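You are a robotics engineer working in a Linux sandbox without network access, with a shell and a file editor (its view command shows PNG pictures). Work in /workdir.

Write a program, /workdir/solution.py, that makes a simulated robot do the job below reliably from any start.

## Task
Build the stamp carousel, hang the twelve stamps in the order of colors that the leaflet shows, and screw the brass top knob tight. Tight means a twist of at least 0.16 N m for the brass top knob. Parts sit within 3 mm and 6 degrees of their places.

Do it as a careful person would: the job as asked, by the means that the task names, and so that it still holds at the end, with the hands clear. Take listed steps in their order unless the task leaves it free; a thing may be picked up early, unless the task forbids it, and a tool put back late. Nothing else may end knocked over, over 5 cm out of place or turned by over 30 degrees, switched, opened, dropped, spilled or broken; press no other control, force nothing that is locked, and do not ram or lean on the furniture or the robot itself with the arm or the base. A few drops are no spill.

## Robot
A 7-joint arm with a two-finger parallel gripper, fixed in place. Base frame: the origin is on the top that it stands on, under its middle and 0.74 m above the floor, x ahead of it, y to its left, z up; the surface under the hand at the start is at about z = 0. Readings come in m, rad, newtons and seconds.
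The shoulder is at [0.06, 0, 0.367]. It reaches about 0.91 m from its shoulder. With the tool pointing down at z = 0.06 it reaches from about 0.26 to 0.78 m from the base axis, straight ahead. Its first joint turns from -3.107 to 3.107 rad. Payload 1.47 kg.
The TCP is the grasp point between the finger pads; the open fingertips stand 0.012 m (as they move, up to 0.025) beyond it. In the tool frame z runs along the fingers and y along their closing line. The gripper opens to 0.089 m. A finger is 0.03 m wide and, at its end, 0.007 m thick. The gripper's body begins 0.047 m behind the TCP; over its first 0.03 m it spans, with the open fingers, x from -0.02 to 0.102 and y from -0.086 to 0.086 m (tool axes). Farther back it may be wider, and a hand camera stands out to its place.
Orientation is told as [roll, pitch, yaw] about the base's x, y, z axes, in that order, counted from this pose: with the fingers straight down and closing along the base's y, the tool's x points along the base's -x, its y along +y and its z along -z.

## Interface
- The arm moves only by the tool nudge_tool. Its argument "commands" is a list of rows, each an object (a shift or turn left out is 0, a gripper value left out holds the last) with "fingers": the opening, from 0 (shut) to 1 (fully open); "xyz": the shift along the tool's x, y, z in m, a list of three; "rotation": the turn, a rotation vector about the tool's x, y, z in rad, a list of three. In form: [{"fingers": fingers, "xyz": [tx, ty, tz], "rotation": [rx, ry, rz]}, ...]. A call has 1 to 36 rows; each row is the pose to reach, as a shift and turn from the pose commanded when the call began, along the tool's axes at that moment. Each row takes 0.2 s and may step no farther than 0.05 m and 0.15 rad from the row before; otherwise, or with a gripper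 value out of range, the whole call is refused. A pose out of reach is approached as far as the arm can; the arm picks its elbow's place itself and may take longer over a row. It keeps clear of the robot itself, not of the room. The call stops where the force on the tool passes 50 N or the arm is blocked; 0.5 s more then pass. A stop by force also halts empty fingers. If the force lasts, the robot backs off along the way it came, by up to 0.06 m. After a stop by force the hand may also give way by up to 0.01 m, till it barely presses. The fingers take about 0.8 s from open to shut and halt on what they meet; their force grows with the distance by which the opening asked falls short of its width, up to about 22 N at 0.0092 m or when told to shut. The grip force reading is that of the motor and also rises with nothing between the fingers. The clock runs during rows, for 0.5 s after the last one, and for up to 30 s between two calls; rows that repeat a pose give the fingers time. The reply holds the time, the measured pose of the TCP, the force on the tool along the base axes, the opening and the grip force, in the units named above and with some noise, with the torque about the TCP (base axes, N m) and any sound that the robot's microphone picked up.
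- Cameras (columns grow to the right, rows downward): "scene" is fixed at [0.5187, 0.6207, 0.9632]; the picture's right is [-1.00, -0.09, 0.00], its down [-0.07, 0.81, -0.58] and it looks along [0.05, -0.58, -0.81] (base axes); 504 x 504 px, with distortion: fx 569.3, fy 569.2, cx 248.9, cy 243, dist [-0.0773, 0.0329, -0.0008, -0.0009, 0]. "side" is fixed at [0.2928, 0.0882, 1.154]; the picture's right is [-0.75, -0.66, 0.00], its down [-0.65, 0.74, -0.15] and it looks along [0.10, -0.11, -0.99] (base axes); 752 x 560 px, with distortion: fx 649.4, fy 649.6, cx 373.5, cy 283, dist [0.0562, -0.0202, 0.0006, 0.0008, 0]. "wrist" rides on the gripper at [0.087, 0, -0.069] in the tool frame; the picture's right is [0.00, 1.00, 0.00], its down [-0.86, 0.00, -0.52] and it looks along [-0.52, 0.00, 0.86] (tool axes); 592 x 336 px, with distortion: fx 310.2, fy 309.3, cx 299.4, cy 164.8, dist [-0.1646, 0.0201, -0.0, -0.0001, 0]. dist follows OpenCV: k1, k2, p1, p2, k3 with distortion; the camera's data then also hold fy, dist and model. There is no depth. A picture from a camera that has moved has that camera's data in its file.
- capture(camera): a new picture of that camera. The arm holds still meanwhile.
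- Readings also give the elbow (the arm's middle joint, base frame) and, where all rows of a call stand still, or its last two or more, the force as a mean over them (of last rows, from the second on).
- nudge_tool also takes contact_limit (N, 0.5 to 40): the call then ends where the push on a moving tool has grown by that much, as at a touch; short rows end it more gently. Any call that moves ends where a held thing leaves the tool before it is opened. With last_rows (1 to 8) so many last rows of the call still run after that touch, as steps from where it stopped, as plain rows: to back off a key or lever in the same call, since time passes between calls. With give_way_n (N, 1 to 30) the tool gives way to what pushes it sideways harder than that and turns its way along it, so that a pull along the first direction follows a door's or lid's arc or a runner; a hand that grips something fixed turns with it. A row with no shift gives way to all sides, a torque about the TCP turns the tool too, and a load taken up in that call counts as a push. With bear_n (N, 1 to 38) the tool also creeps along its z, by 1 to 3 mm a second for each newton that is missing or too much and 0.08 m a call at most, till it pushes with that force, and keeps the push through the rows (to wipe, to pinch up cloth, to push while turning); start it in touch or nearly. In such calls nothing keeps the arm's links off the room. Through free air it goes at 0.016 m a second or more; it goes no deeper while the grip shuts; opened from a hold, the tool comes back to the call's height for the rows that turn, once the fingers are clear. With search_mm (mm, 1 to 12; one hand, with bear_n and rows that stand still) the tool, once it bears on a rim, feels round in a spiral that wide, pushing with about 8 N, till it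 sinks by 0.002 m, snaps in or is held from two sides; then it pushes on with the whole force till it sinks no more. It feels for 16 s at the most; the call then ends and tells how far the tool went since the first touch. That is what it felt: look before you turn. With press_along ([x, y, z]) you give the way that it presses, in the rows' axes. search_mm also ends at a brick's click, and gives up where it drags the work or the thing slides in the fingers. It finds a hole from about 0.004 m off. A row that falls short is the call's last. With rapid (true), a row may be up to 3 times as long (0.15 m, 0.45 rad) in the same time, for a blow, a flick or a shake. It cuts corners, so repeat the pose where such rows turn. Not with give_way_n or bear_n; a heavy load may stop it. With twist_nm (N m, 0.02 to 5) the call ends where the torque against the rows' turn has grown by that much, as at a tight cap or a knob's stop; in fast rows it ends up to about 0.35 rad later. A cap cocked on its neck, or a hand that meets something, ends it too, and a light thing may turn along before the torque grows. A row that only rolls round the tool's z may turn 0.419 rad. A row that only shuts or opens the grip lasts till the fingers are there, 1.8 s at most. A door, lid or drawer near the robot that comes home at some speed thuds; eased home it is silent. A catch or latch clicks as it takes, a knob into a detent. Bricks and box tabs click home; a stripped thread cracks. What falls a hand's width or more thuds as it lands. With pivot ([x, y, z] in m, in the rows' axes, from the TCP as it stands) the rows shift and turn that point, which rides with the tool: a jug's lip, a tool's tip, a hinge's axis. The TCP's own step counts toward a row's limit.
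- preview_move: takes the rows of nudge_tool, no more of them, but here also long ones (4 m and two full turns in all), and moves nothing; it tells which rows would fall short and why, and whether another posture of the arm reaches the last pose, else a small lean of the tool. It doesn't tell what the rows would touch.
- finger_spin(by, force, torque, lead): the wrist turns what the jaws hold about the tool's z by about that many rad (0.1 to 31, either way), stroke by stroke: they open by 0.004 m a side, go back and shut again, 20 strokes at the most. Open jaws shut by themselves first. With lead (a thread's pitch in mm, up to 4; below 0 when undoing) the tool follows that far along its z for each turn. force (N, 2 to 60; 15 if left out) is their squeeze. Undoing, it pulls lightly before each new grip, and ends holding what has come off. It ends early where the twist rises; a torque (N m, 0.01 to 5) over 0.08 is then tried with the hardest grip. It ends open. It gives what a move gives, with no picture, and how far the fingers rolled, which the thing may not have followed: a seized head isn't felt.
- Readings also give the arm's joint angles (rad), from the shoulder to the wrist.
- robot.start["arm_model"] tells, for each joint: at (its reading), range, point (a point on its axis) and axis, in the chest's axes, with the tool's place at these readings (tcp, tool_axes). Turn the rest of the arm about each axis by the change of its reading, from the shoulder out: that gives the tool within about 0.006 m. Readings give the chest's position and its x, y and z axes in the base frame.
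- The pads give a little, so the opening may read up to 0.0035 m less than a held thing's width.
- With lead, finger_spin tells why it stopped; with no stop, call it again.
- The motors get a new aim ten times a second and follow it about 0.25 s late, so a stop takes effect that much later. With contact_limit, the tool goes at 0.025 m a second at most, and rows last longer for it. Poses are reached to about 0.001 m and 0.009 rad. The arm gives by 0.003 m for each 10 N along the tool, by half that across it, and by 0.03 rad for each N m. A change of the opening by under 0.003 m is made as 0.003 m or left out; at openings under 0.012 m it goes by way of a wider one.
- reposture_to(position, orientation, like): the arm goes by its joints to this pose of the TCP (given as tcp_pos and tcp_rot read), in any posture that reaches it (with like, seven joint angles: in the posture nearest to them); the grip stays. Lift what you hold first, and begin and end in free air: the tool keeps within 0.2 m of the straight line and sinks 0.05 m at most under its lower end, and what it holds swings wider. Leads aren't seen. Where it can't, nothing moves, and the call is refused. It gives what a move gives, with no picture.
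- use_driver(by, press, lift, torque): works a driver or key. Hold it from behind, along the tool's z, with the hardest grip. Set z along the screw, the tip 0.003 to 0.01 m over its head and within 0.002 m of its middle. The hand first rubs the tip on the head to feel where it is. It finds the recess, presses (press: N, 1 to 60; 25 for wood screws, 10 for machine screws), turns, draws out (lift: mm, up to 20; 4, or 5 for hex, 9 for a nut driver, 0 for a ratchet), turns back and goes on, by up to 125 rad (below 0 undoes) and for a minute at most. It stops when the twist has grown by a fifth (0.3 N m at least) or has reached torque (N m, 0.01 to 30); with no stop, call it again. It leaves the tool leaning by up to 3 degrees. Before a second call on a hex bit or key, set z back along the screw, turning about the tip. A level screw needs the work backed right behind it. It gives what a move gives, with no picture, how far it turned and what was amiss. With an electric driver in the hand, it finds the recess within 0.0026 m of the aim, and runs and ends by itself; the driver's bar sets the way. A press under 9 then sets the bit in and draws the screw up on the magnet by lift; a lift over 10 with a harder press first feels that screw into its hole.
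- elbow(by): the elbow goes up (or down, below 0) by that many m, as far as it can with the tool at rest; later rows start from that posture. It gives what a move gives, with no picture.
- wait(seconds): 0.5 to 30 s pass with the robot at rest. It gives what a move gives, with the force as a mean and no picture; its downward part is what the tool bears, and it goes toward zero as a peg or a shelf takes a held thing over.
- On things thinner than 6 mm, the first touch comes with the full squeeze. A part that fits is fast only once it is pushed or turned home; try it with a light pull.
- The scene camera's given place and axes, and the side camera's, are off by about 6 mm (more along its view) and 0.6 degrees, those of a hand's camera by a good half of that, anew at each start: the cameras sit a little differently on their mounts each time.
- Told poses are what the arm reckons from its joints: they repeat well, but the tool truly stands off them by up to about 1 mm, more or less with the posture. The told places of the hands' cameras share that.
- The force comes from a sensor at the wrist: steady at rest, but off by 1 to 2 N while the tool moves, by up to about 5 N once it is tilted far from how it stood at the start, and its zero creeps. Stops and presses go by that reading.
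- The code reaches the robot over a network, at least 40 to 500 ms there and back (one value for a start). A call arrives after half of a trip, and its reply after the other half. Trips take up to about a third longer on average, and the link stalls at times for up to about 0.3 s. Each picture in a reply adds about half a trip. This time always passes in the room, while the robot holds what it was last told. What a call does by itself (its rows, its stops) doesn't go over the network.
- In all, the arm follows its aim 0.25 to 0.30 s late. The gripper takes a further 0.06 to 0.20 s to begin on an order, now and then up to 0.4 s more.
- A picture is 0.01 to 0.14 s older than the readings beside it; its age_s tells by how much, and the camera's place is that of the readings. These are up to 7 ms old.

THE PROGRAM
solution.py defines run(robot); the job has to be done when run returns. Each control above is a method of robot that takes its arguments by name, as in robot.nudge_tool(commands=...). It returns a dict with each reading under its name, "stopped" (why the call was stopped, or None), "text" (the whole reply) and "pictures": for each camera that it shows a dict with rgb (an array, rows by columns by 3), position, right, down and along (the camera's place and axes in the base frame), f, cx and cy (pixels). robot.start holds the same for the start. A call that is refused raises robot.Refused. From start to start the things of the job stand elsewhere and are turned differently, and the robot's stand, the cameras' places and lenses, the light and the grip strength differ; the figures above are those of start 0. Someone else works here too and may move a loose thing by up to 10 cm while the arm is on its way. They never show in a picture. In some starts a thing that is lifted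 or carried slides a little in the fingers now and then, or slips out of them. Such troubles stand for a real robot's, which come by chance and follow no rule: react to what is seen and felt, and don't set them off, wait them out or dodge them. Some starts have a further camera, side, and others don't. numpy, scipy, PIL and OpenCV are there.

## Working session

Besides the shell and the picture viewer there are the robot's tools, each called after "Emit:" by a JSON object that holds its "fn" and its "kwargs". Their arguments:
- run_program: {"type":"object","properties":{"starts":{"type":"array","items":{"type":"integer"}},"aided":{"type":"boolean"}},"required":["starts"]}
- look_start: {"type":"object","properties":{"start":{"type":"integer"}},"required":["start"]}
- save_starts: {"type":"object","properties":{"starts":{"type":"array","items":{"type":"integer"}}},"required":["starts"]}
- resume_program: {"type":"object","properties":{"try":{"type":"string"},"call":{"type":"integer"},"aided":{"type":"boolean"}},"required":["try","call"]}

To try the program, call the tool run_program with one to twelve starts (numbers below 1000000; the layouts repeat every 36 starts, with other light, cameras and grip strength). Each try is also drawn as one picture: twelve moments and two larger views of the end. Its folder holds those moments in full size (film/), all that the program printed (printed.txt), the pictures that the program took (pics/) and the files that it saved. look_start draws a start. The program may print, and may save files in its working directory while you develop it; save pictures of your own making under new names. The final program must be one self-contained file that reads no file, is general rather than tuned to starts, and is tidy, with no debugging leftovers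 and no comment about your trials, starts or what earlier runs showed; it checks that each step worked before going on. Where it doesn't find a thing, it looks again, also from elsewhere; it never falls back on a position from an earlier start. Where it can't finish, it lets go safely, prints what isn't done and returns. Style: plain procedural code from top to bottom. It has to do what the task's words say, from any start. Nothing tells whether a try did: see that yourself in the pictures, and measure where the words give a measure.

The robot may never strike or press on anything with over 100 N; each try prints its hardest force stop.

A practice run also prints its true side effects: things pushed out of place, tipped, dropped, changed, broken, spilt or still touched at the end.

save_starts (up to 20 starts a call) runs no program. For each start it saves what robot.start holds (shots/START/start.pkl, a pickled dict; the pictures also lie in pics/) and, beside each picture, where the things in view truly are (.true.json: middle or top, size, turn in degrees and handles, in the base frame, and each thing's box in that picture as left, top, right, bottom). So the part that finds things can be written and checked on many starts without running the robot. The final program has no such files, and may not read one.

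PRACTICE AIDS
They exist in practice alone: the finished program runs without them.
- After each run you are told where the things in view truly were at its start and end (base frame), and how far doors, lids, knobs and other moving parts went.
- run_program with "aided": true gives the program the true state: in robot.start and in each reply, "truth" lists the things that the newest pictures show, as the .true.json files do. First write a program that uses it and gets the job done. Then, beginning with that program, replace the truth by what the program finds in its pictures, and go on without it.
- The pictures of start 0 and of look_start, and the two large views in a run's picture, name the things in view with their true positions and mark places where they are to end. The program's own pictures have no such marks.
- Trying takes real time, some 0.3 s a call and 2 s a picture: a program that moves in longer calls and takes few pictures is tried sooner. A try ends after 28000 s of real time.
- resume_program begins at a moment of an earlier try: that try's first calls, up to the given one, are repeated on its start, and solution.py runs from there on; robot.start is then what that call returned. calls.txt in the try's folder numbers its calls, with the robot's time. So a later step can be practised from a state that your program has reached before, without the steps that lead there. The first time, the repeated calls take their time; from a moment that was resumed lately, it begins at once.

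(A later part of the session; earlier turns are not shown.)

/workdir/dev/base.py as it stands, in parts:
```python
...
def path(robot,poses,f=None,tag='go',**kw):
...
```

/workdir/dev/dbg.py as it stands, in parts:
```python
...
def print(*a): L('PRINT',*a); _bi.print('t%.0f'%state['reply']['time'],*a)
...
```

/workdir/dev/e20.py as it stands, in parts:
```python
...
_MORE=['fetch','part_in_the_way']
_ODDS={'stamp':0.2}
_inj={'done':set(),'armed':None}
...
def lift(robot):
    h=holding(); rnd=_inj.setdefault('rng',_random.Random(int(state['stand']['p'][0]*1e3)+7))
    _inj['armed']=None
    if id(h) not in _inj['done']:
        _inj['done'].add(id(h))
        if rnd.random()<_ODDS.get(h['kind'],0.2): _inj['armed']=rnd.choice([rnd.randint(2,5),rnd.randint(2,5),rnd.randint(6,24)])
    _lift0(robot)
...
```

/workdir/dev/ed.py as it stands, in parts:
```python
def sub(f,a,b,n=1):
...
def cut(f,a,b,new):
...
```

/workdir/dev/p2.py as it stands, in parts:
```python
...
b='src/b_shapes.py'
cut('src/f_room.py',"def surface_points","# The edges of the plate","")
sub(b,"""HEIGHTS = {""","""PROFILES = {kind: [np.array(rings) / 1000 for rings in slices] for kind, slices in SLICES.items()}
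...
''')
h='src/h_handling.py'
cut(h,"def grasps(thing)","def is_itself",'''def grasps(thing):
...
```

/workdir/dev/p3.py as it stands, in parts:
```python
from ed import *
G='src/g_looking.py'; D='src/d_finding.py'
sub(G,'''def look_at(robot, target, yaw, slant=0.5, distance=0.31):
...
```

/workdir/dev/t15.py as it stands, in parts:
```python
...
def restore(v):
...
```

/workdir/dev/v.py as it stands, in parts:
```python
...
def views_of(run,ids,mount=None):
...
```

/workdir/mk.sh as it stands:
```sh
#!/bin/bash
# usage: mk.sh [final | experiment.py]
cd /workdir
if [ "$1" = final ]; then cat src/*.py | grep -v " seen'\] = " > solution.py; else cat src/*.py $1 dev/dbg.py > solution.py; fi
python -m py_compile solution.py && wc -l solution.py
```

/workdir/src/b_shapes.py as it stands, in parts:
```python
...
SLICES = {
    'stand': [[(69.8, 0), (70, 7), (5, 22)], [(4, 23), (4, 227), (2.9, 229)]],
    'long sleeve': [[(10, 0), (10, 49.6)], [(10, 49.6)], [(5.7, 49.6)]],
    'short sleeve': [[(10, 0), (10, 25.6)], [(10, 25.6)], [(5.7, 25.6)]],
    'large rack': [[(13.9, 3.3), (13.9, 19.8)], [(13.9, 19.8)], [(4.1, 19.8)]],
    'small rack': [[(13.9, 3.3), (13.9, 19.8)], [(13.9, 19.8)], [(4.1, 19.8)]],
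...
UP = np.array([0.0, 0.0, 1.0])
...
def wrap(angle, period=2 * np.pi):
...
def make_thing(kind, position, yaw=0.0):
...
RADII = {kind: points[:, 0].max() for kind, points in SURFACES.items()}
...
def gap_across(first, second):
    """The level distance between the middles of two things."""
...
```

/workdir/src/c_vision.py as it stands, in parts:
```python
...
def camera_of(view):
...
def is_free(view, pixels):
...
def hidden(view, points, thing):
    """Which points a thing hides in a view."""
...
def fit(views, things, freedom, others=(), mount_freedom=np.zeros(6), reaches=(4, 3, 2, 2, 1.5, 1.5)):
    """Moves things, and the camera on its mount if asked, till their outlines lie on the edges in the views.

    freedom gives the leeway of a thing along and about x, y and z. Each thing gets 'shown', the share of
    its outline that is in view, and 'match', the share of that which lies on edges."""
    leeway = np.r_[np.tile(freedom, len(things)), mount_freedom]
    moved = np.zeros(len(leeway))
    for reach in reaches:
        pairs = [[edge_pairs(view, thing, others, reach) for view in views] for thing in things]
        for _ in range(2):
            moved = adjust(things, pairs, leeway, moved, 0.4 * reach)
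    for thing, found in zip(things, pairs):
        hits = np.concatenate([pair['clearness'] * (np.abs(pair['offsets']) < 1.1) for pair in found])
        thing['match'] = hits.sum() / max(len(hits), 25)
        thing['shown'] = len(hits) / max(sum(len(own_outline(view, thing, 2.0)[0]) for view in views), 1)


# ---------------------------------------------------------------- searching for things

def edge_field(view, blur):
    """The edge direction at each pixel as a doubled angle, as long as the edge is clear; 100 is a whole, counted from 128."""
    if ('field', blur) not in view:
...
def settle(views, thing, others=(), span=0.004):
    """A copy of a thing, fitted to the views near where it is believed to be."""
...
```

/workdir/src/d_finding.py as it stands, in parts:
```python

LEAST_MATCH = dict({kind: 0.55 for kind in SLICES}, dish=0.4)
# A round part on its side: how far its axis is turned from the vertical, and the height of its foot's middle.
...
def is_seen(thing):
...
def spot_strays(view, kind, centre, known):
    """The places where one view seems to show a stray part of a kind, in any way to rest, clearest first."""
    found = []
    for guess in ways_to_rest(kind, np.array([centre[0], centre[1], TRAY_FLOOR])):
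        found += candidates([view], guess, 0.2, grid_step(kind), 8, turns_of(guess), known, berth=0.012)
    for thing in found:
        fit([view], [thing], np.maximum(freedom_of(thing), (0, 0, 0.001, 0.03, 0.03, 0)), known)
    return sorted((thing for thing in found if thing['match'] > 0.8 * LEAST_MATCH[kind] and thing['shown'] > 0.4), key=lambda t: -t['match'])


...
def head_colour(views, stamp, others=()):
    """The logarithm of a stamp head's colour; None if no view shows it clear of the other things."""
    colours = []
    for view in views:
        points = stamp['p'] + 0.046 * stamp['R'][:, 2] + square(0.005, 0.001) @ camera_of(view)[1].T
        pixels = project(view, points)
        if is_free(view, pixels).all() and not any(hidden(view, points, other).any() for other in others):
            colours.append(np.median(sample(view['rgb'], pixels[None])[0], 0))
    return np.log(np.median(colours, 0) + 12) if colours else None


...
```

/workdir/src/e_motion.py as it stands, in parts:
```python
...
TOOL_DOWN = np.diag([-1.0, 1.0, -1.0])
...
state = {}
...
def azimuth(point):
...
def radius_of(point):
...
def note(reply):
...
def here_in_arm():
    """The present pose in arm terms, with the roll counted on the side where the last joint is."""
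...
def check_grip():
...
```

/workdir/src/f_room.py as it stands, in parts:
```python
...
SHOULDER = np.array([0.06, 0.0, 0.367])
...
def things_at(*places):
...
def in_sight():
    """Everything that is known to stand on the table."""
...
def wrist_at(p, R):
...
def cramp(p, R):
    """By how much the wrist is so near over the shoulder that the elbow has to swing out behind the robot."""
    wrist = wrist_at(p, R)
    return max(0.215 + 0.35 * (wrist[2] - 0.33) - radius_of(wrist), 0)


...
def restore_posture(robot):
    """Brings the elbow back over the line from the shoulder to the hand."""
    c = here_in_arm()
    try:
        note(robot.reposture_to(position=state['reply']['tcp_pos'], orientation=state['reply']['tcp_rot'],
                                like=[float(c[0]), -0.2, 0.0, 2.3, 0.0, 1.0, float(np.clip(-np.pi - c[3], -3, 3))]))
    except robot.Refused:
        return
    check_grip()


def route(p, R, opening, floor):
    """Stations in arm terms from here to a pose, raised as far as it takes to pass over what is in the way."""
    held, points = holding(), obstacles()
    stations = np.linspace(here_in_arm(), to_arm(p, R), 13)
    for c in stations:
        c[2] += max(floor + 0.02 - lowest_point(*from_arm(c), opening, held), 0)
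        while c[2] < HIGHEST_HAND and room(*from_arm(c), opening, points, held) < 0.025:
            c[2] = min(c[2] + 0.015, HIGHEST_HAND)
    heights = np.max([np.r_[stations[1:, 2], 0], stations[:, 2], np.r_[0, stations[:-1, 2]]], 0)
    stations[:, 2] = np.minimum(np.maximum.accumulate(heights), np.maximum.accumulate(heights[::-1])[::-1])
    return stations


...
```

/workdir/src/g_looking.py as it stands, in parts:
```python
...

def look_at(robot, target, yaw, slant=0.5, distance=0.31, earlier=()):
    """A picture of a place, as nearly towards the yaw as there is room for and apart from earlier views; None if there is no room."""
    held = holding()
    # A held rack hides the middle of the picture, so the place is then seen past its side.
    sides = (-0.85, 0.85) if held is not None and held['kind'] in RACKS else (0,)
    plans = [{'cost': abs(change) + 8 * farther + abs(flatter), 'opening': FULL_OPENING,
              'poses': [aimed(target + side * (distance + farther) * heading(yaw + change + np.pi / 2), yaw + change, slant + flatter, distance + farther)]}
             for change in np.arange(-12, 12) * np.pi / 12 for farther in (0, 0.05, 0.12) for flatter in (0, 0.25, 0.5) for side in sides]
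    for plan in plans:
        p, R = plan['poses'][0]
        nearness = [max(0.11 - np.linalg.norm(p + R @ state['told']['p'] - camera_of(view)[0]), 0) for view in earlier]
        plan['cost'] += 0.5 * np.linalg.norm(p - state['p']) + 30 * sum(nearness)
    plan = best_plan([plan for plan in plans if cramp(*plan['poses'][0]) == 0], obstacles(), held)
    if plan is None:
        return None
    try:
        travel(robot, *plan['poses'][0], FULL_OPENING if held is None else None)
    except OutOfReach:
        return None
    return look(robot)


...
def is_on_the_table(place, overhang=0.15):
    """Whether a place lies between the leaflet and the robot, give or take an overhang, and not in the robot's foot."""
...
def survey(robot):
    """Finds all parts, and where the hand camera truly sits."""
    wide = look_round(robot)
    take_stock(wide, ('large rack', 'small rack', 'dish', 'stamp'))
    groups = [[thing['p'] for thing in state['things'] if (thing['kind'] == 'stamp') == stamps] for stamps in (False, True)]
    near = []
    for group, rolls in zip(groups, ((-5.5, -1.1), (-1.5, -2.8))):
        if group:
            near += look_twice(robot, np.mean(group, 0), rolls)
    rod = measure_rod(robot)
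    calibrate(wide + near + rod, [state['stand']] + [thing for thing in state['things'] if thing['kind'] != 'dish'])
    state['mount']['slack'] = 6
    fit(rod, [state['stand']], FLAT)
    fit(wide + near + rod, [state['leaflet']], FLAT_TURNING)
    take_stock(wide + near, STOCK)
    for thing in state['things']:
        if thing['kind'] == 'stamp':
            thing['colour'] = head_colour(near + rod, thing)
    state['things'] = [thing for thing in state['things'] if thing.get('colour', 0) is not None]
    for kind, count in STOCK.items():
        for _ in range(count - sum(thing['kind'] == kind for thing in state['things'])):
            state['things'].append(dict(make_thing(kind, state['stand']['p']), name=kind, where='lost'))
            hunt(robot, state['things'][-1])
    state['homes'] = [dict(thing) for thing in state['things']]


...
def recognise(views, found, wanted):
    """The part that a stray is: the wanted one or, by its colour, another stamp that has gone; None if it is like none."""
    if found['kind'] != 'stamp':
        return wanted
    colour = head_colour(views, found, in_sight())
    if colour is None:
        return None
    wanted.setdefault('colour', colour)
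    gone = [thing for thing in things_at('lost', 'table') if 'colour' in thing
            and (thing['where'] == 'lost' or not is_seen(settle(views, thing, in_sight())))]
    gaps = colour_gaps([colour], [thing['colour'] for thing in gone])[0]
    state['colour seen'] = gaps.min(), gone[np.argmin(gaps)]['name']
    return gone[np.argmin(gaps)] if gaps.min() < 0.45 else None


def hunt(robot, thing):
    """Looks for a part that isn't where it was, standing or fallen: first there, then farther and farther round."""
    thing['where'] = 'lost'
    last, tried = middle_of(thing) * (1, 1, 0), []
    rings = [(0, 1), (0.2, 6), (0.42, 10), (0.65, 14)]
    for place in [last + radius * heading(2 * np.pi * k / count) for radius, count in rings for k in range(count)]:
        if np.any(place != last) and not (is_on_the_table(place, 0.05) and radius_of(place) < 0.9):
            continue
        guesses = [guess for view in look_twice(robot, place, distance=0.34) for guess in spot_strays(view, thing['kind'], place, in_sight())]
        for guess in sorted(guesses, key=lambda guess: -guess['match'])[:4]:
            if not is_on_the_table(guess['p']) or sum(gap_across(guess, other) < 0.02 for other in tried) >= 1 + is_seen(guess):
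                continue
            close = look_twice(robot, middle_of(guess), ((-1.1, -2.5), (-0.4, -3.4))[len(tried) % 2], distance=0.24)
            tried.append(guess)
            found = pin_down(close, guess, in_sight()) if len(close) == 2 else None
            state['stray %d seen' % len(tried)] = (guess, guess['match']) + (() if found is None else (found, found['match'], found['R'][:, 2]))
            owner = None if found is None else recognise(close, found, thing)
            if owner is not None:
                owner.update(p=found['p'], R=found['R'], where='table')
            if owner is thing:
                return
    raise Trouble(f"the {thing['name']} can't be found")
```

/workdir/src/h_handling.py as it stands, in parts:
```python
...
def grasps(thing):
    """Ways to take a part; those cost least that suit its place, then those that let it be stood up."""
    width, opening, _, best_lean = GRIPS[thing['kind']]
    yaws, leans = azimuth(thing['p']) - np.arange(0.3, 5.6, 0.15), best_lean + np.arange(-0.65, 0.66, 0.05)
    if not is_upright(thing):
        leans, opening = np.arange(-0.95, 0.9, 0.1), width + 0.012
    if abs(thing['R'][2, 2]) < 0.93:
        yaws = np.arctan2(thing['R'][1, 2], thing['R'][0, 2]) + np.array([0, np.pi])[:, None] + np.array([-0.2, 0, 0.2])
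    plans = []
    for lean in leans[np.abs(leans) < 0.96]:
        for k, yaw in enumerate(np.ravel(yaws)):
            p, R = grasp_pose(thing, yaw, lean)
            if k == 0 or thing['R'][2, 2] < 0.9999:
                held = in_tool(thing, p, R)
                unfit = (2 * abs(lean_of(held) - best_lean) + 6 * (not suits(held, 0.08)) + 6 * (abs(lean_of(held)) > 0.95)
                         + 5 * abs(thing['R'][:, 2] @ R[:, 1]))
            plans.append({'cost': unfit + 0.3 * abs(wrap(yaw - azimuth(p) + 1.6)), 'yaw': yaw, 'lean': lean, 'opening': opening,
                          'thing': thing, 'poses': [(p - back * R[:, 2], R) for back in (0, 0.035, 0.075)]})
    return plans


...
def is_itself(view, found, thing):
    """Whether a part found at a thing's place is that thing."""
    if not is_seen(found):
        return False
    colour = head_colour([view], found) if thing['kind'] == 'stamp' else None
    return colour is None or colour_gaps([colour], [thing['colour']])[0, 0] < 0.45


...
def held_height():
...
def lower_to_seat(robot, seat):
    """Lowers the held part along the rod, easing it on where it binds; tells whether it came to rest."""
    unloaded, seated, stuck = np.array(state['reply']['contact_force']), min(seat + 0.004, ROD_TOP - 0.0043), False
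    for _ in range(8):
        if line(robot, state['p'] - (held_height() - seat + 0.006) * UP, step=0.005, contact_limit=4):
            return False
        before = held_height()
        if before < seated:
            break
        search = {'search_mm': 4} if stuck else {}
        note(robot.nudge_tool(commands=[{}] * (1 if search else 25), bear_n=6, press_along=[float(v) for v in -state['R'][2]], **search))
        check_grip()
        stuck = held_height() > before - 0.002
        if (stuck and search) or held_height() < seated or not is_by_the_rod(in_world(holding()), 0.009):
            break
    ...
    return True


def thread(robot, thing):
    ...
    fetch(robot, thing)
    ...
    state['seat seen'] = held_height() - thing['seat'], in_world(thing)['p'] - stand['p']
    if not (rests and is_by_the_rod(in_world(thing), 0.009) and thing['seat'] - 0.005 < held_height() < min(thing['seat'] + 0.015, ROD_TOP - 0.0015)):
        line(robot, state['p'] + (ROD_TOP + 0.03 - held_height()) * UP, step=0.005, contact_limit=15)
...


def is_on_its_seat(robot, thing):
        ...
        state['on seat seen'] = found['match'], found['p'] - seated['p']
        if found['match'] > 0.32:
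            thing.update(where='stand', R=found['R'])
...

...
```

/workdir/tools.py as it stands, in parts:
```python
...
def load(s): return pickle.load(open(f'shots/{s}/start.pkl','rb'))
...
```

View /workdir/view/b.png

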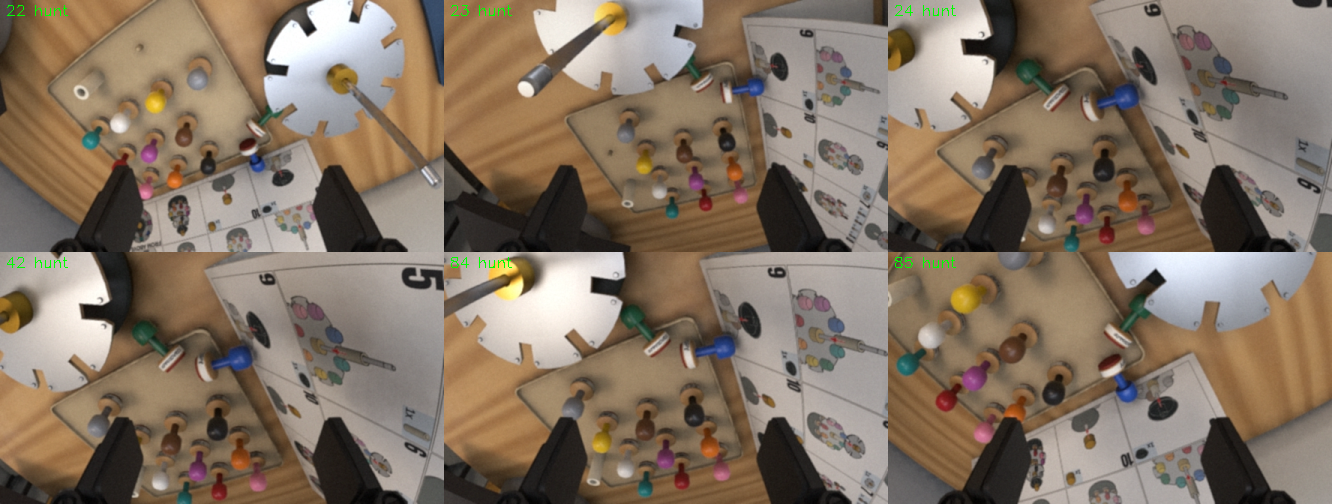

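View /workdir/view/a.png

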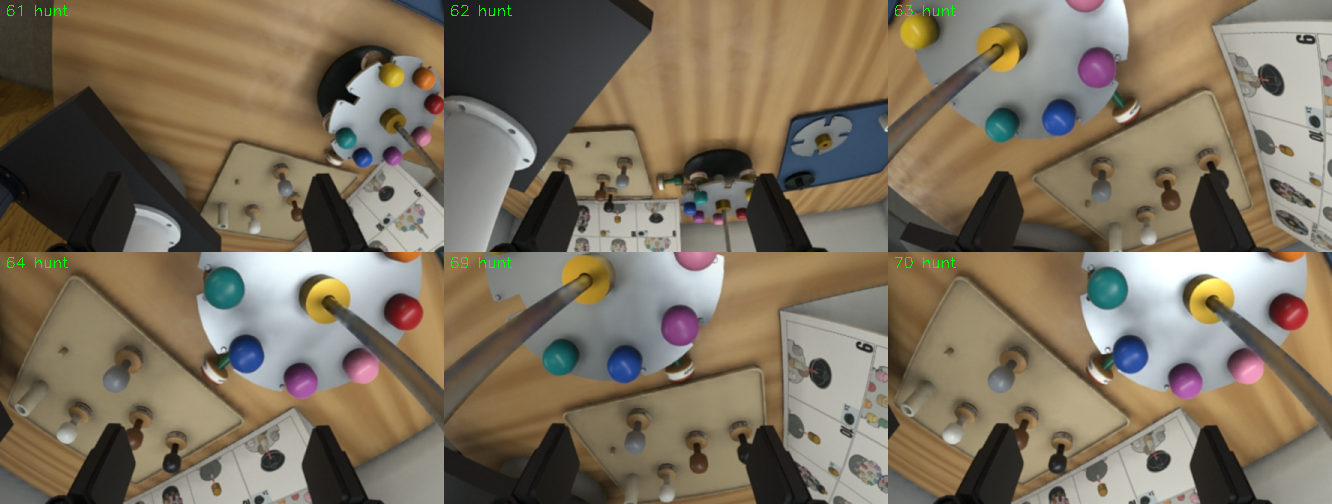

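```bash
cd /workdir && grep -n "^   \[\(17[6-9]\|18[0-9]\|19[0-9]\|20[0-9]\|21[0-5]\)\] \(nudge\|repos\)" runs/017_start45/log.txt | sed 's/F \[[^]]*\]//; s/w 0.0[0-9]*//' | cut -c1-150; grep -c "REFUSED" runs/01[67]_*/log.txt | grep -v ":0"; grep -c "out of reach" runs/01[67]_*/log.txt | grep -v ":0"; python - <<'EOF'
import pickle
d=pickle.load(open('/workdir/shots/0/start.pkl','rb'))
m=d['arm_model']
print(m if len(str(m))<2500 else str(m)[:2500])
EOF
```

```text
331:   [177] nudge16 t450 [0.2858, -0.24, 0.0702] [-0.0, -0.2, -2.48]   q [-0.3, 0.3, -0.5, 2.7, -0.3, 0.3, -1.1]
332:   [178] nudge1 t452 [0.2858, -0.24, 0.0704] [0.0, -0.2, -2.48]   q [-0.3, 0.3, -0.5, 2.7, -0.3, 0.2, -1.1]
334:   [179] nudge4 t454 [0.2855, -0.2408, 0.11] [-0.0, -0.2, -2.48]   q [-0.2, 0.1, -0.5, 2.7, -0.4, 0.4, -1.0]
336:   [180] nudge1 t455 [0.2858, -0.2408, 0.1099] [-0.0, -0.2, -2.48]   q [-0.2, 0.1, -0.5, 2.7, -0.4, 0.4, -1.0]
337:   [181] nudge1 t456 [0.2858, -0.2407, 0.1098] [-0.0, -0.2, -2.48]   q [-0.2, 0.1, -0.5, 2.7, -0.4, 0.4, -1.0]
339:   [182] nudge1 t458 [0.2858, -0.2407, 0.1098] [-0.0, -0.2, -2.48]   q [-0.2, 0.1, -0.5, 2.7, -0.4, 0.4, -1.0]
340:   [183] nudge6 t460 [0.2919, -0.2353, 0.149] [-0.0, -0.2, -2.48]   q [-0.2, -0.1, -0.5, 2.7, -0.4, 0.6, -1.0]
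345:   [184] nudge7 t462 [0.3065, -0.1762, 0.2346] [0.0, -0.05, -1.93]   q [-0.1, -0.5, -0.5, 2.8, -0.4, 0.9, -1.5]
347:   [186] nudge12 t466 [0.3534, -0.2569, 0.2344] [0.0, -0.06, 2.95]   q [-0.3, -0.1, -0.4, 2.4, -0.1, 0.9, -0.4]
349:   [188] nudge5 t472 [0.2609, -0.2186, 0.1629] [-0.0, -0.06, 2.91]   q [-0.4, -0.2, -0.5, 2.8, -0.3, 0.6, -0.4]
351:   [190] nudge12 t475 [0.2476, -0.1931, 0.1629] [-0.0, -0.06, -1.97]   q [-0.2, -0.4, -0.7, 2.9, -0.6, 0.6, -1.5]
356:   [192] nudge14 t482 [0.2137, -0.198, 0.1068] [-0.0, 0.15, 2.7]   q [-0.4, -0.2, -0.7, 3.1, -0.3, 0.1, -0.4]
358:   [194] nudge16 t486 [0.2239, -0.2034, 0.033] [0.0, 0.15, 2.72]   q [1.7, -0.4, -2.6, 3.0, 0.4, -0.4, -0.9]
359:   [195] nudge1 t488 [0.2244, -0.2039, 0.0331] [0.0, 0.15, 2.72]   q [1.7, -0.4, -2.6, 3.0, 0.4, -0.4, -0.9]
361:   [196] nudge6 t491 [0.2246, -0.2038, 0.0987] [0.0, 0.15, 2.72]   q [1.1, -0.5, -1.8, 2.8, 1.9, -0.4, -2.2]
365:   [197] nudge2 t493 [0.2241, -0.2038, 0.1354] [0.0, 0.15, 2.72]   q [0.8, -0.6, -1.5, 2.7, 2.0, -0.6, -2.4]
368:   [198] nudge31 t496 [0.346, -0.0912, 0.1392] [0.0, 0.08, -2.22]   q [1.6, -1.6, -1.5, 2.5, 1.6, -1.6, -3.1] out of reach, approached as far as t
369:   [199] nudge2 t498 [0.3456, -0.0912, 0.1721] [0.0, 0.09, -2.22]   q [1.6, -1.6, -1.4, 2.5, 1.7, -1.6, -3.1]
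372:   [200] nudge21 t499 [0.3477, -0.0863, 0.1719] [0.0, 0.09, -2.19]   q [1.7, -1.6, -1.4, 2.5, 1.7, -1.7, -3.1] out of reach, approached as far as 
373:   [201] nudge1 t500 [0.3475, -0.0859, 0.1975] [0.0, 0.09, -2.19]   q [1.7, -1.6, -1.3, 2.5, 1.8, -1.7, -3.1]
376:   [202] nudge20 t502 [0.3486, -0.0834, 0.1973] [0.0, 0.08, -2.18]   q [1.7, -1.6, -1.3, 2.5, 1.8, -1.7, -3.1] out of reach, approached as far as 
381:   [203] nudge1 t504 [0.3487, -0.0824, 0.2218] [0.0, 0.08, -2.18]   q [1.7, -1.5, -1.2, 2.5, 1.8, -1.7, -3.1]
384:   [204] nudge23 t506 [0.348, -0.0809, 0.2215] [0.0, 0.08, -2.17]   q [1.7, -1.5, -1.2, 2.5, 1.8, -1.7, -3.1] out of reach, approached as far as t
385:   [205] nudge1 t507 [0.3482, -0.0797, 0.2471] [0.01, 0.08, -2.18]   q [1.7, -1.5, -1.2, 2.4, 1.9, -1.7, -3.1]
388:   [206] nudge23 t508 [0.348, -0.0799, 0.2466] [0.01, 0.08, -2.18]   q [1.7, -1.5, -1.2, 2.4, 1.9, -1.7, -3.1] out of reach, approached as far as 
389:   [207] nudge1 t509 [0.3472, -0.0785, 0.2606] [0.01, 0.08, -2.18]   q [1.7, -1.4, -1.2, 2.4, 2.0, -1.7, -3.1] out of reach, approached as far as 
392:   [208] nudge23 t511 [0.3476, -0.0748, 0.2602] [0.01, 0.08, -2.17]   q [1.7, -1.4, -1.2, 2.4, 2.0, -1.7, -3.1] out of reach, approached as far as
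397:   [209] nudge1 t513 [0.3468, -0.0739, 0.2725] [0.02, 0.08, -2.17]   q [1.7, -1.4, -1.1, 2.4, 2.0, -1.7, -3.1] out of reach, approached as far as 
400:   [210] nudge16 t518 [0.3178, 0.2259, 0.0586] [-0.0, 0.18, 2.65]   q [3.1, -1.1, -2.0, 2.4, 1.5, -1.1, -0.4]
401:   [211] nudge12 t520 [0.3186, 0.2249, 0.0292] [-0.0, 0.18, 2.65]   q [3.1, -1.3, -2.0, 2.4, 1.4, -1.2, -0.4] stopped in row 10: touch
403:   [212] nudge1 t522 [0.3187, 0.2249, 0.0291] [-0.0, 0.18, 2.65]   q [3.1, -1.3, -2.0, 2.4, 1.4, -1.2, -0.4]
404:   [213] nudge6 t524 [0.3097, 0.2291, 0.0888] [-0.0, 0.18, 2.65]   q [3.0, -1.2, -1.8, 2.4, 1.6, -1.3, -0.4]
408:   [214] nudge2 t525 [0.3095, 0.23, 0.1316] [-0.0, 0.18, 2.65]   q [3.0, -1.1, -1.7, 2.4, 1.7, -1.3, -0.5]
410:   [215] repos0 t530 [0.3101, 0.2303, 0.1318] [-0.0, 0.18, 2.65]   q [1.0, -0.0, -0.2, 2.7, -0.5, 0.4, 1.7]
runs/016_start50/log.txt:12
runs/017_start32/log.txt:7
runs/017_start35/log.txt:7
runs/017_start45/log.txt:7
runs/016_start50/log.txt:21
runs/017_start32/log.txt:9
runs/017_start35/log.txt:15
runs/017_start45/log.txt:11
{'at': [0.84474, -0.33388, -0.17139, 2.61363, -0.07435, 0.85853, -2.41117], 'range': [[-3.05433, 3.05433], [-2.02458, 2.05949], [-3.05433, 3.05433], [-0.05236, 3.15905], [-3.05433, 3.05433], [-1.65806, 3.10669], [-3.05433, 3.05433]], 'point': [[0.06, 0.0, 0.0], [0.06, 0.0, 0.0], [-0.0038, -0.0718, 0.2768], [0.0354, -0.0412, 0.2938], [0.2699, 0.1613, 0.1285], [0.2699, 0.1613, 0.1285], [0.3265, 0.2121, 0.0315]], 'axis': [[0.0, 0.0, 1.0], [-0.7478, 0.6639, 0.0], [-0.2176, -0.2451, 0.9448], [-0.6298, 0.7747, 0.0559], [0.5636, 0.5054, -0.6534], [-0.6678, 0.7444, -0.0003], [0.0004, -0.0001, -1.0]], 'slides': [False, False, False, False, False, False, False], 'tcp': [0.3265, 0.212, -0.1183], 'tool_axes': [[-1.0, -0.0008, -0.0004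], [-0.0008, 1.0, -0.0001], [0.0004, -0.0001, -1.0]]}
```

```bash
cd /workdir/dev && cat > t42.py <<'EOF'
from t15 import *
import re
rows=[]
for f in sorted(glob.glob('runs/01[67]_*/log.txt')):
    prev=None
    for l in open(f):
        m=re.match(r'   \[(\d+)\] (nudge|repos)\d* t\d+ (\[[^\]]*\]) (\[[^\]]*\]).* q (\[[^\]]*\])(.*)',l)
        if m:
            p=np.array(eval(m.group(3))); R=Rotation.from_euler('xyz',eval(m.group(4))).as_matrix()@TOOL_DOWN; q=eval(m.group(5)); w=wrist_at(p,R)
            d=np.hypot(radius_of(w)-0.076,w[2]-0.367)
            rows.append((radius_of(w),w[2],d,*q)); 
            if prev is not None and abs(q[2])>1.15>=abs(prev[2]): print(f[5:16],m.group(1),'flip r%.3f z%.3f d%.3f'%(radius_of(w),w[2],d),'from',prevw,prev,'to',q,'oor' if 'out of' in l else '')
            prev=q; prevw='r%.3f z%.3f'%(radius_of(w),w[2])
A=np.array(rows); ok=np.abs(A[:,5])<1.15
for lo in np.arange(0.13,0.22,0.01):
    s=ok&(A[:,2]>=lo)&(A[:,2]<lo+.01)
    if s.any(): print('d %.2f n%d J4 %.2f..%.2f J6 %.2f..%.2f z %.2f..%.2f |J3|max %.1f'%(lo,s.sum(),A[s,6].min(),A[s,6].max(),A[s,8].min(),A[s,8].max(),A[s,1].min(),A[s,1].max(),np.abs(A[s,5]).max()))
EOF
python t42.py | cut -c1-200
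```

```text
016_start45 12 flip r0.558 z0.459 d0.491 from r0.542 z0.459 [-0.3, 0.5, 0.7, 1.9, -0.3, 0.9, 2.5] to [-0.5, 0.9, 1.3, 1.8, -1.0, 1.3, -1.3] 
016_start50 118 flip r0.283 z0.379 d0.207 from r0.286 z0.505 [2.7, -0.7, -0.6, 2.7, -0.6, 1.3, -0.7] to [1.5, -0.7, -1.2, 2.8, -0.9, 1.4, -0.0] 
017_start1/ 322 flip r0.495 z0.267 d0.431 from r0.474 z0.226 [0.7, 1.5, -1.1, 1.4, -2.6, -1.1, 1.7] to [0.8, 1.5, -1.2, 1.4, -2.6, -1.2, 1.7] 
017_start29 262 flip r0.227 z0.276 d0.176 from r0.219 z0.351 [0.1, -0.2, -0.7, 3.1, -0.2, 0.1, -0.7] to [2.2, -0.4, -2.6, 3.0, 0.4, -0.4, -1.1] 
017_start30 61 flip r0.359 z0.359 d0.283 from r0.361 z0.312 [-1.8, 0.6, 1.0, 2.6, -0.2, 0.2, -1.5] to [-2.0, 0.5, 1.3, 2.6, -0.1, 0.4, -1.5] 
017_start31 132 flip r0.305 z0.297 d0.239 from r0.454 z0.412 [-0.0, 0.2, -0.3, 2.3, 0.0, 0.6, -2.0] to [0.9, 1.0, -1.2, 2.7, -0.6, -0.6, -1.6] 
017_start31 136 flip r0.342 z0.305 d0.273 from r0.342 z0.240 [0.7, 1.2, -1.0, 2.5, -0.6, -0.7, -1.6] to [0.8, 0.9, -1.2, 2.5, -0.7, -0.6, -1.6] 
017_start32 216 flip r0.284 z0.381 d0.208 from r0.280 z0.453 [2.5, -0.6, -0.5, 2.8, -0.4, 1.4, -0.1] to [0.1, -1.1, -1.3, 2.8, -1.0, 1.7, 0.3] 
017_start32 316 flip r0.306 z0.383 d0.230 from r0.490 z0.409 [-0.2, 0.4, 0.5, 2.2, -0.3, 0.6, -2.5] to [0.0, 0.5, 2.0, 2.7, -0.6, 1.3, 0.0] oor
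017_start32 441 flip r0.286 z0.380 d0.210 from r0.267 z0.466 [1.9, -0.6, 0.1, 2.8, -0.1, 1.3, -0.3] to [-0.0, -0.7, -1.2, 2.8, -0.8, 1.4, 0.1] 
017_start35 14 flip r0.519 z0.459 d0.453 from r0.500 z0.458 [-0.4, 0.3, 0.7, 2.1, -0.2, 0.8, 2.4] to [-0.6, 0.8, 1.3, 1.9, -1.0, 1.2, -1.3] 
017_start35 180 flip r0.498 z0.386 d0.423 from r0.256 z0.419 [2.6, -0.6, -0.6, 2.9, -0.4, 1.4, 0.0] to [2.4, -0.5, -2.2, 2.1, -0.4, 1.1, 0.5] 
017_start35 334 flip r0.489 z0.426 d0.417 from r0.268 z0.418 [2.5, -0.5, -0.5, 2.9, -0.4, 1.3, -0.1] to [2.0, -0.5, -2.1, 2.1, -0.4, 1.1, 0.5] 
017_start35 457 flip r0.310 z0.410 d0.238 from r0.232 z0.372 [2.3, -0.5, -0.3, 3.0, -0.4, 1.2, -0.2] to [0.8, -0.7, -1.3, 2.7, -0.9, 0.9, 0.1] 
017_start35 701 flip r0.288 z0.387 d0.213 from r0.257 z0.341 [2.0, -0.2, -0.3, 3.0, -0.4, 1.0, -0.2] to [0.1, -0.7, -1.3, 2.8, -0.8, 1.1, 0.3] 
017_start45 12 flip r0.559 z0.459 d0.492 from r0.539 z0.458 [-0.3, 0.5, 0.7, 1.9, -0.3, 0.9, 2.5] to [-0.5, 0.9, 1.3, 1.8, -1.0, 1.3, -1.3] 
017_start45 194 flip r0.229 z0.277 d0.177 from r0.218 z0.351 [-0.4, -0.2, -0.7, 3.1, -0.3, 0.1, -0.4] to [1.7, -0.4, -2.6, 3.0, 0.4, -0.4, -0.9] 
017_start45 210 flip r0.330 z0.302 d0.262 from r0.285 z0.519 [1.7, -1.4, -1.1, 2.4, 2.0, -1.7, -3.1] to [3.1, -1.1, -2.0, 2.4, 1.5, -1.1, -0.4] 
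017_start45 543 flip r0.235 z0.306 d0.170 from r0.236 z0.240 [1.2, 0.6, -1.1, 2.8, 1.7, 1.4, -3.1] to [1.8, 0.4, -1.7, 2.9, 1.5, 1.2, -2.8] 
d 0.14 n11 J4 3.10..3.10 J6 0.00..0.70 z 0.32..0.38 |J3|max 0.7
d 0.15 n46 J4 2.80..3.10 J6 -0.20..1.20 z 0.30..0.39 |J3|max 1.0
d 0.16 n70 J4 3.00..3.10 J6 -0.20..1.20 z 0.31..0.41 |J3|max 0.9
d 0.17 n100 J4 2.80..3.00 J6 -0.20..1.00 z 0.30..0.42 |J3|max 1.1
d 0.18 n111 J4 2.70..3.00 J6 0.00..1.40 z 0.24..0.44 |J3|max 1.0
d 0.19 n167 J4 2.80..3.00 J6 -0.50..1.30 z 0.24..0.45 |J3|max 0.9
d 0.20 n157 J4 2.60..2.90 J6 -0.20..1.50 z 0.23..0.46 |J3|max 1.1
d 0.21 n167 J4 2.60..2.90 J6 -0.10..1.50 z 0.25..0.49 |J3|max 1.1
```

```bash
cd /workdir/dev && cat > p5.py <<'EOF'
from ed import *
G='src/g_looking.py'; D='src/d_finding.py'; F='src/f_room.py'; H='src/h_handling.py'
sub(D,"LEAST_MATCH = dict({kind: 0.55 for kind in SLICES}, dish=0.4)","LEAST_MATCH = dict({kind: 0.55 for kind in SLICES}, stamp=0.45)")
sub(D,"thing['match'] > 0.8 * LEAST_MATCH[kind] and thing['shown'] > 0.4)","thing['match'] > 0.44 and thing['shown'] > 0.4)")
sub(D,"if is_free(view, pixels).all() and not any(hidden(view, points, other).any() for other in others):","if is_free(view, pixels).all() and not any(hidden(view, points, other).any() for other in others):")
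sub(G,"def look_at(robot,",'''def screened(target, eye):
    """How far what is on the rod reaches into the line of sight to a place on the table."""
    crossings = [(thing, target + (eye - target) * (thing['p'][2] - target[2]) / (eye[2] - target[2])) for thing in things_at('stand')]
    return sum(max(RADII[thing['kind']] + 0.05 - np.linalg.norm(crossing - thing['p']), 0) for thing, crossing in crossings if target[2] < 0.06)


def look_at(robot,''')
sub(G,'''        nearness = [max(0.11 - np.linalg.norm(p + R @ state['told']['p'] - camera_of(view)[0]), 0) for view in earlier]
        plan['cost'] += 0.5 * np.linalg.norm(p - state['p']) + 30 * sum(nearness)
''','''        eye = p + R @ state['told']['p']
        nearness = sum(max(0.11 - np.linalg.norm(eye - camera_of(view)[0]), 0) for view in earlier)
        plan['cost'] += 0.5 * np.linalg.norm(p - state['p']) + 30 * nearness + 40 * screened(target, eye)
''')
sub(G,"return gone[np.argmin(gaps)] if gaps.min() < 0.45 else None","return gone[np.argmin(gaps)] if gaps.min() < found['match'] - 0.15 else None")
sub(G,"        if np.any(place != last) and not (is_on_the_table(place, 0.05) and radius_of(place) < 0.9):\n",
"        at_hand = radius_of(place) < 0.9 and abs(wrap(azimuth(place) - azimuth(state['stand']['p']))) < 1.5\n        if np.any(place != last) and not (at_hand and is_on_the_table(place, 0.05)):\n")
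sub(G,"sum(gap_across(guess, other) < 0.02 for other in tried) >= 1 + is_seen(guess)","sum(gap_across(guess, other) < 0.02 for other in tried) >= 1 + (guess['match'] > 0.55)")
sub(G,"[state['stand']] + [thing for thing in state['things'] if thing['kind'] != 'dish'])","[state['stand']] + [thing for thing in state['things'] if thing['kind'] != 'dish'])")
sub(F,'''    """By how much the wrist is so near over the shoulder that the elbow has to swing out behind the robot."""
    wrist = wrist_at(p, R)
    return max(0.215 + 0.35 * (wrist[2] - 0.33) - radius_of(wrist), 0)''','''    """By how much the wrist is so near the shoulder that the elbow has to swing out."""
    wrist = wrist_at(p, R)
    return max(0.215 + 0.35 * (wrist[2] - 0.33) - radius_of(wrist), 0.175 - np.hypot(radius_of(wrist) - 0.076, wrist[2] - SHOULDER[2]), 0)''')
cut(F,"    c = here_in_arm()\n    try:\n        note(robot.reposture_to","def route",'''    for _ in range(2):
        c = here_in_arm()
        try:
            note(robot.reposture_to(position=state['reply']['tcp_pos'], orientation=state['reply']['tcp_rot'],
                                    like=[float(c[0]), -0.2, 0.0, 2.3, 0.0, 1.0, float(np.clip(-np.pi - c[3], -3, 3))]))
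            break
        except robot.Refused:
            note(robot.elbow(by=0.3))
    check_grip()


''')
sub(H,"best_lean + np.arange(-0.65, 0.66, 0.05)","best_lean + 0.05 * np.arange(-32, 20)")
sub(H,"colour = head_colour([view], found) if thing['kind'] == 'stamp' else None","colour = head_colour([view], found, [other for other in in_sight() if other is not thing]) if thing['kind'] == 'stamp' else None")
sub(H,"(held_height() - seat + 0.006) * UP","(held_height() - seat + 0.01) * UP")
sub(H,"and thing['seat'] - 0.005 < held_height() < min(","and held_height() < min(")
EOF
python p5.py && cd .. && ./mk.sh final && python dev/names.py; grep -n "on seat seen" runs/01[67]_*/log.txt | wc -l; python - <<'EOF'
import glob,re
res={}
for f in glob.glob('/workdir/runs/01[67]_*/log.txt'):
    kind=None
    for l in open(f):
        m=re.match(r'> is_on_its_seat ([a-z ]+)@',l)
        if m: kind=m.group(1)
        m=re.search(r'on seat seen: ([\d.]+)',l)
        if m: res.setdefault(kind,[]).append(round(float(m.group(1)),2))
for k,v in res.items(): print(k,sorted(v)[:12],max(v))
EOF
```

```text
1807 solution.py
undefined set()
unused {'run'}
136
long sleeve [0.56, 0.61, 0.61, 0.63, 0.63, 0.63, 0.64, 0.64, 0.65, 0.65, 0.66, 0.66] 0.88
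large rack [0.81, 0.81, 0.82, 0.83, 0.83, 0.83, 0.86, 0.86, 0.86, 0.87, 0.88, 0.88] 0.91
small rack [0.65, 0.68, 0.71, 0.72, 0.73, 0.74, 0.74, 0.75, 0.75, 0.76, 0.77, 0.77] 0.84
short sleeve [0.52, 0.55, 0.56, 0.59, 0.6, 0.6, 0.61, 0.62, 0.64, 0.64, 0.64, 0.65] 0.7
dish [0.32, 0.34, 0.34, 0.38, 0.38, 0.38, 0.4, 0.4, 0.41, 0.41, 0.42, 0.45] 0.51
```

```bash
cd /workdir/dev && cat > t43.py <<'EOF'
from t15 import *
import re
T=[];F=[];S=[]
for run in sorted(glob.glob('runs/01[67]_start*')):
    run=os.path.basename(run); log=open(f'runs/{run}/log.txt').read()
    for kind,out in(('dish',T),('short sleeve',F)):
        m=re.search(r'> is_on_its_seat '+kind+r'@[^\n]*\n   \[[\s\S]*?picture v(\d+)',log)
        if not m: continue
        k=int(m.group(1)); vs=views_of(run,(k,k+1)); restore(vs[0]); d=make_thing('dish',state['stand']['p']*(1,1,0)+0.188*UP)
        f=settle(vs,d,things_at('stand','rack'),0.008); out.append(round(float(f['match']),2))
        if kind=='dish':
            fit(vs,[f],np.array([.02,.02,.005,0,0,0])); S.append(round(1e3*(f['p'][2]-.188),1))
print(sorted(T)); print(sorted(F)); print(sorted(S))
EOF
python t43.py
```

```text
[0.66, 0.66, 0.67, 0.68, 0.69, 0.7, 0.7, 0.7, 0.7, 0.7, 0.7, 0.71, 0.71, 0.72, 0.72, 0.73, 0.73, 0.73, 0.73, 0.73, 0.74, 0.75]
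[0.12, 0.13, 0.14, 0.15, 0.15, 0.15, 0.16, 0.16, 0.16, 0.16, 0.17, 0.17, 0.17, 0.17, 0.17, 0.17, 0.17, 0.18, 0.18, 0.18, 0.19, 0.21]
[np.float64(-1.5), np.float64(-1.3), np.float64(-1.2), np.float64(-1.2), np.float64(-1.2), np.float64(-1.1), np.float64(-1.1), np.float64(-1.0), np.float64(-0.9), np.float64(-0.9), np.float64(-0.9), np.float64(-0.9), np.float64(-0.8), np.float64(-0.8), np.float64(-0.7), np.float64(-0.7), np.float64(-0.7), np.float64(-0.6), np.float64(-0.5), np.float64(-0.5), np.float64(-0.4), np.float64(-0.3)]
```

```bash
cd /workdir && sed -i "s/if found\['match'\] > 0.32:/if found['match'] > 0.42:/" src/h_handling.py && sed -i "s/_ODDS={'stamp':0.2}/_ODDS={'stamp':0.08,'knob':0.6}/; s/_ODDS.get(h\['kind'\],0.2)/_ODDS.get(h['kind'],0.3)/; s/1e3)+7/1e3)+11/; s/\[rnd.randint(2,5),rnd.randint(2,5),rnd.randint(6,24)\]/[rnd.randint(3,6),rnd.randint(6,16),rnd.randint(6,28)]/" dev/e20.py && cp -r src dev/src_018 && ./mk.sh dev/e20.py
```

```text
1902 solution.py
```

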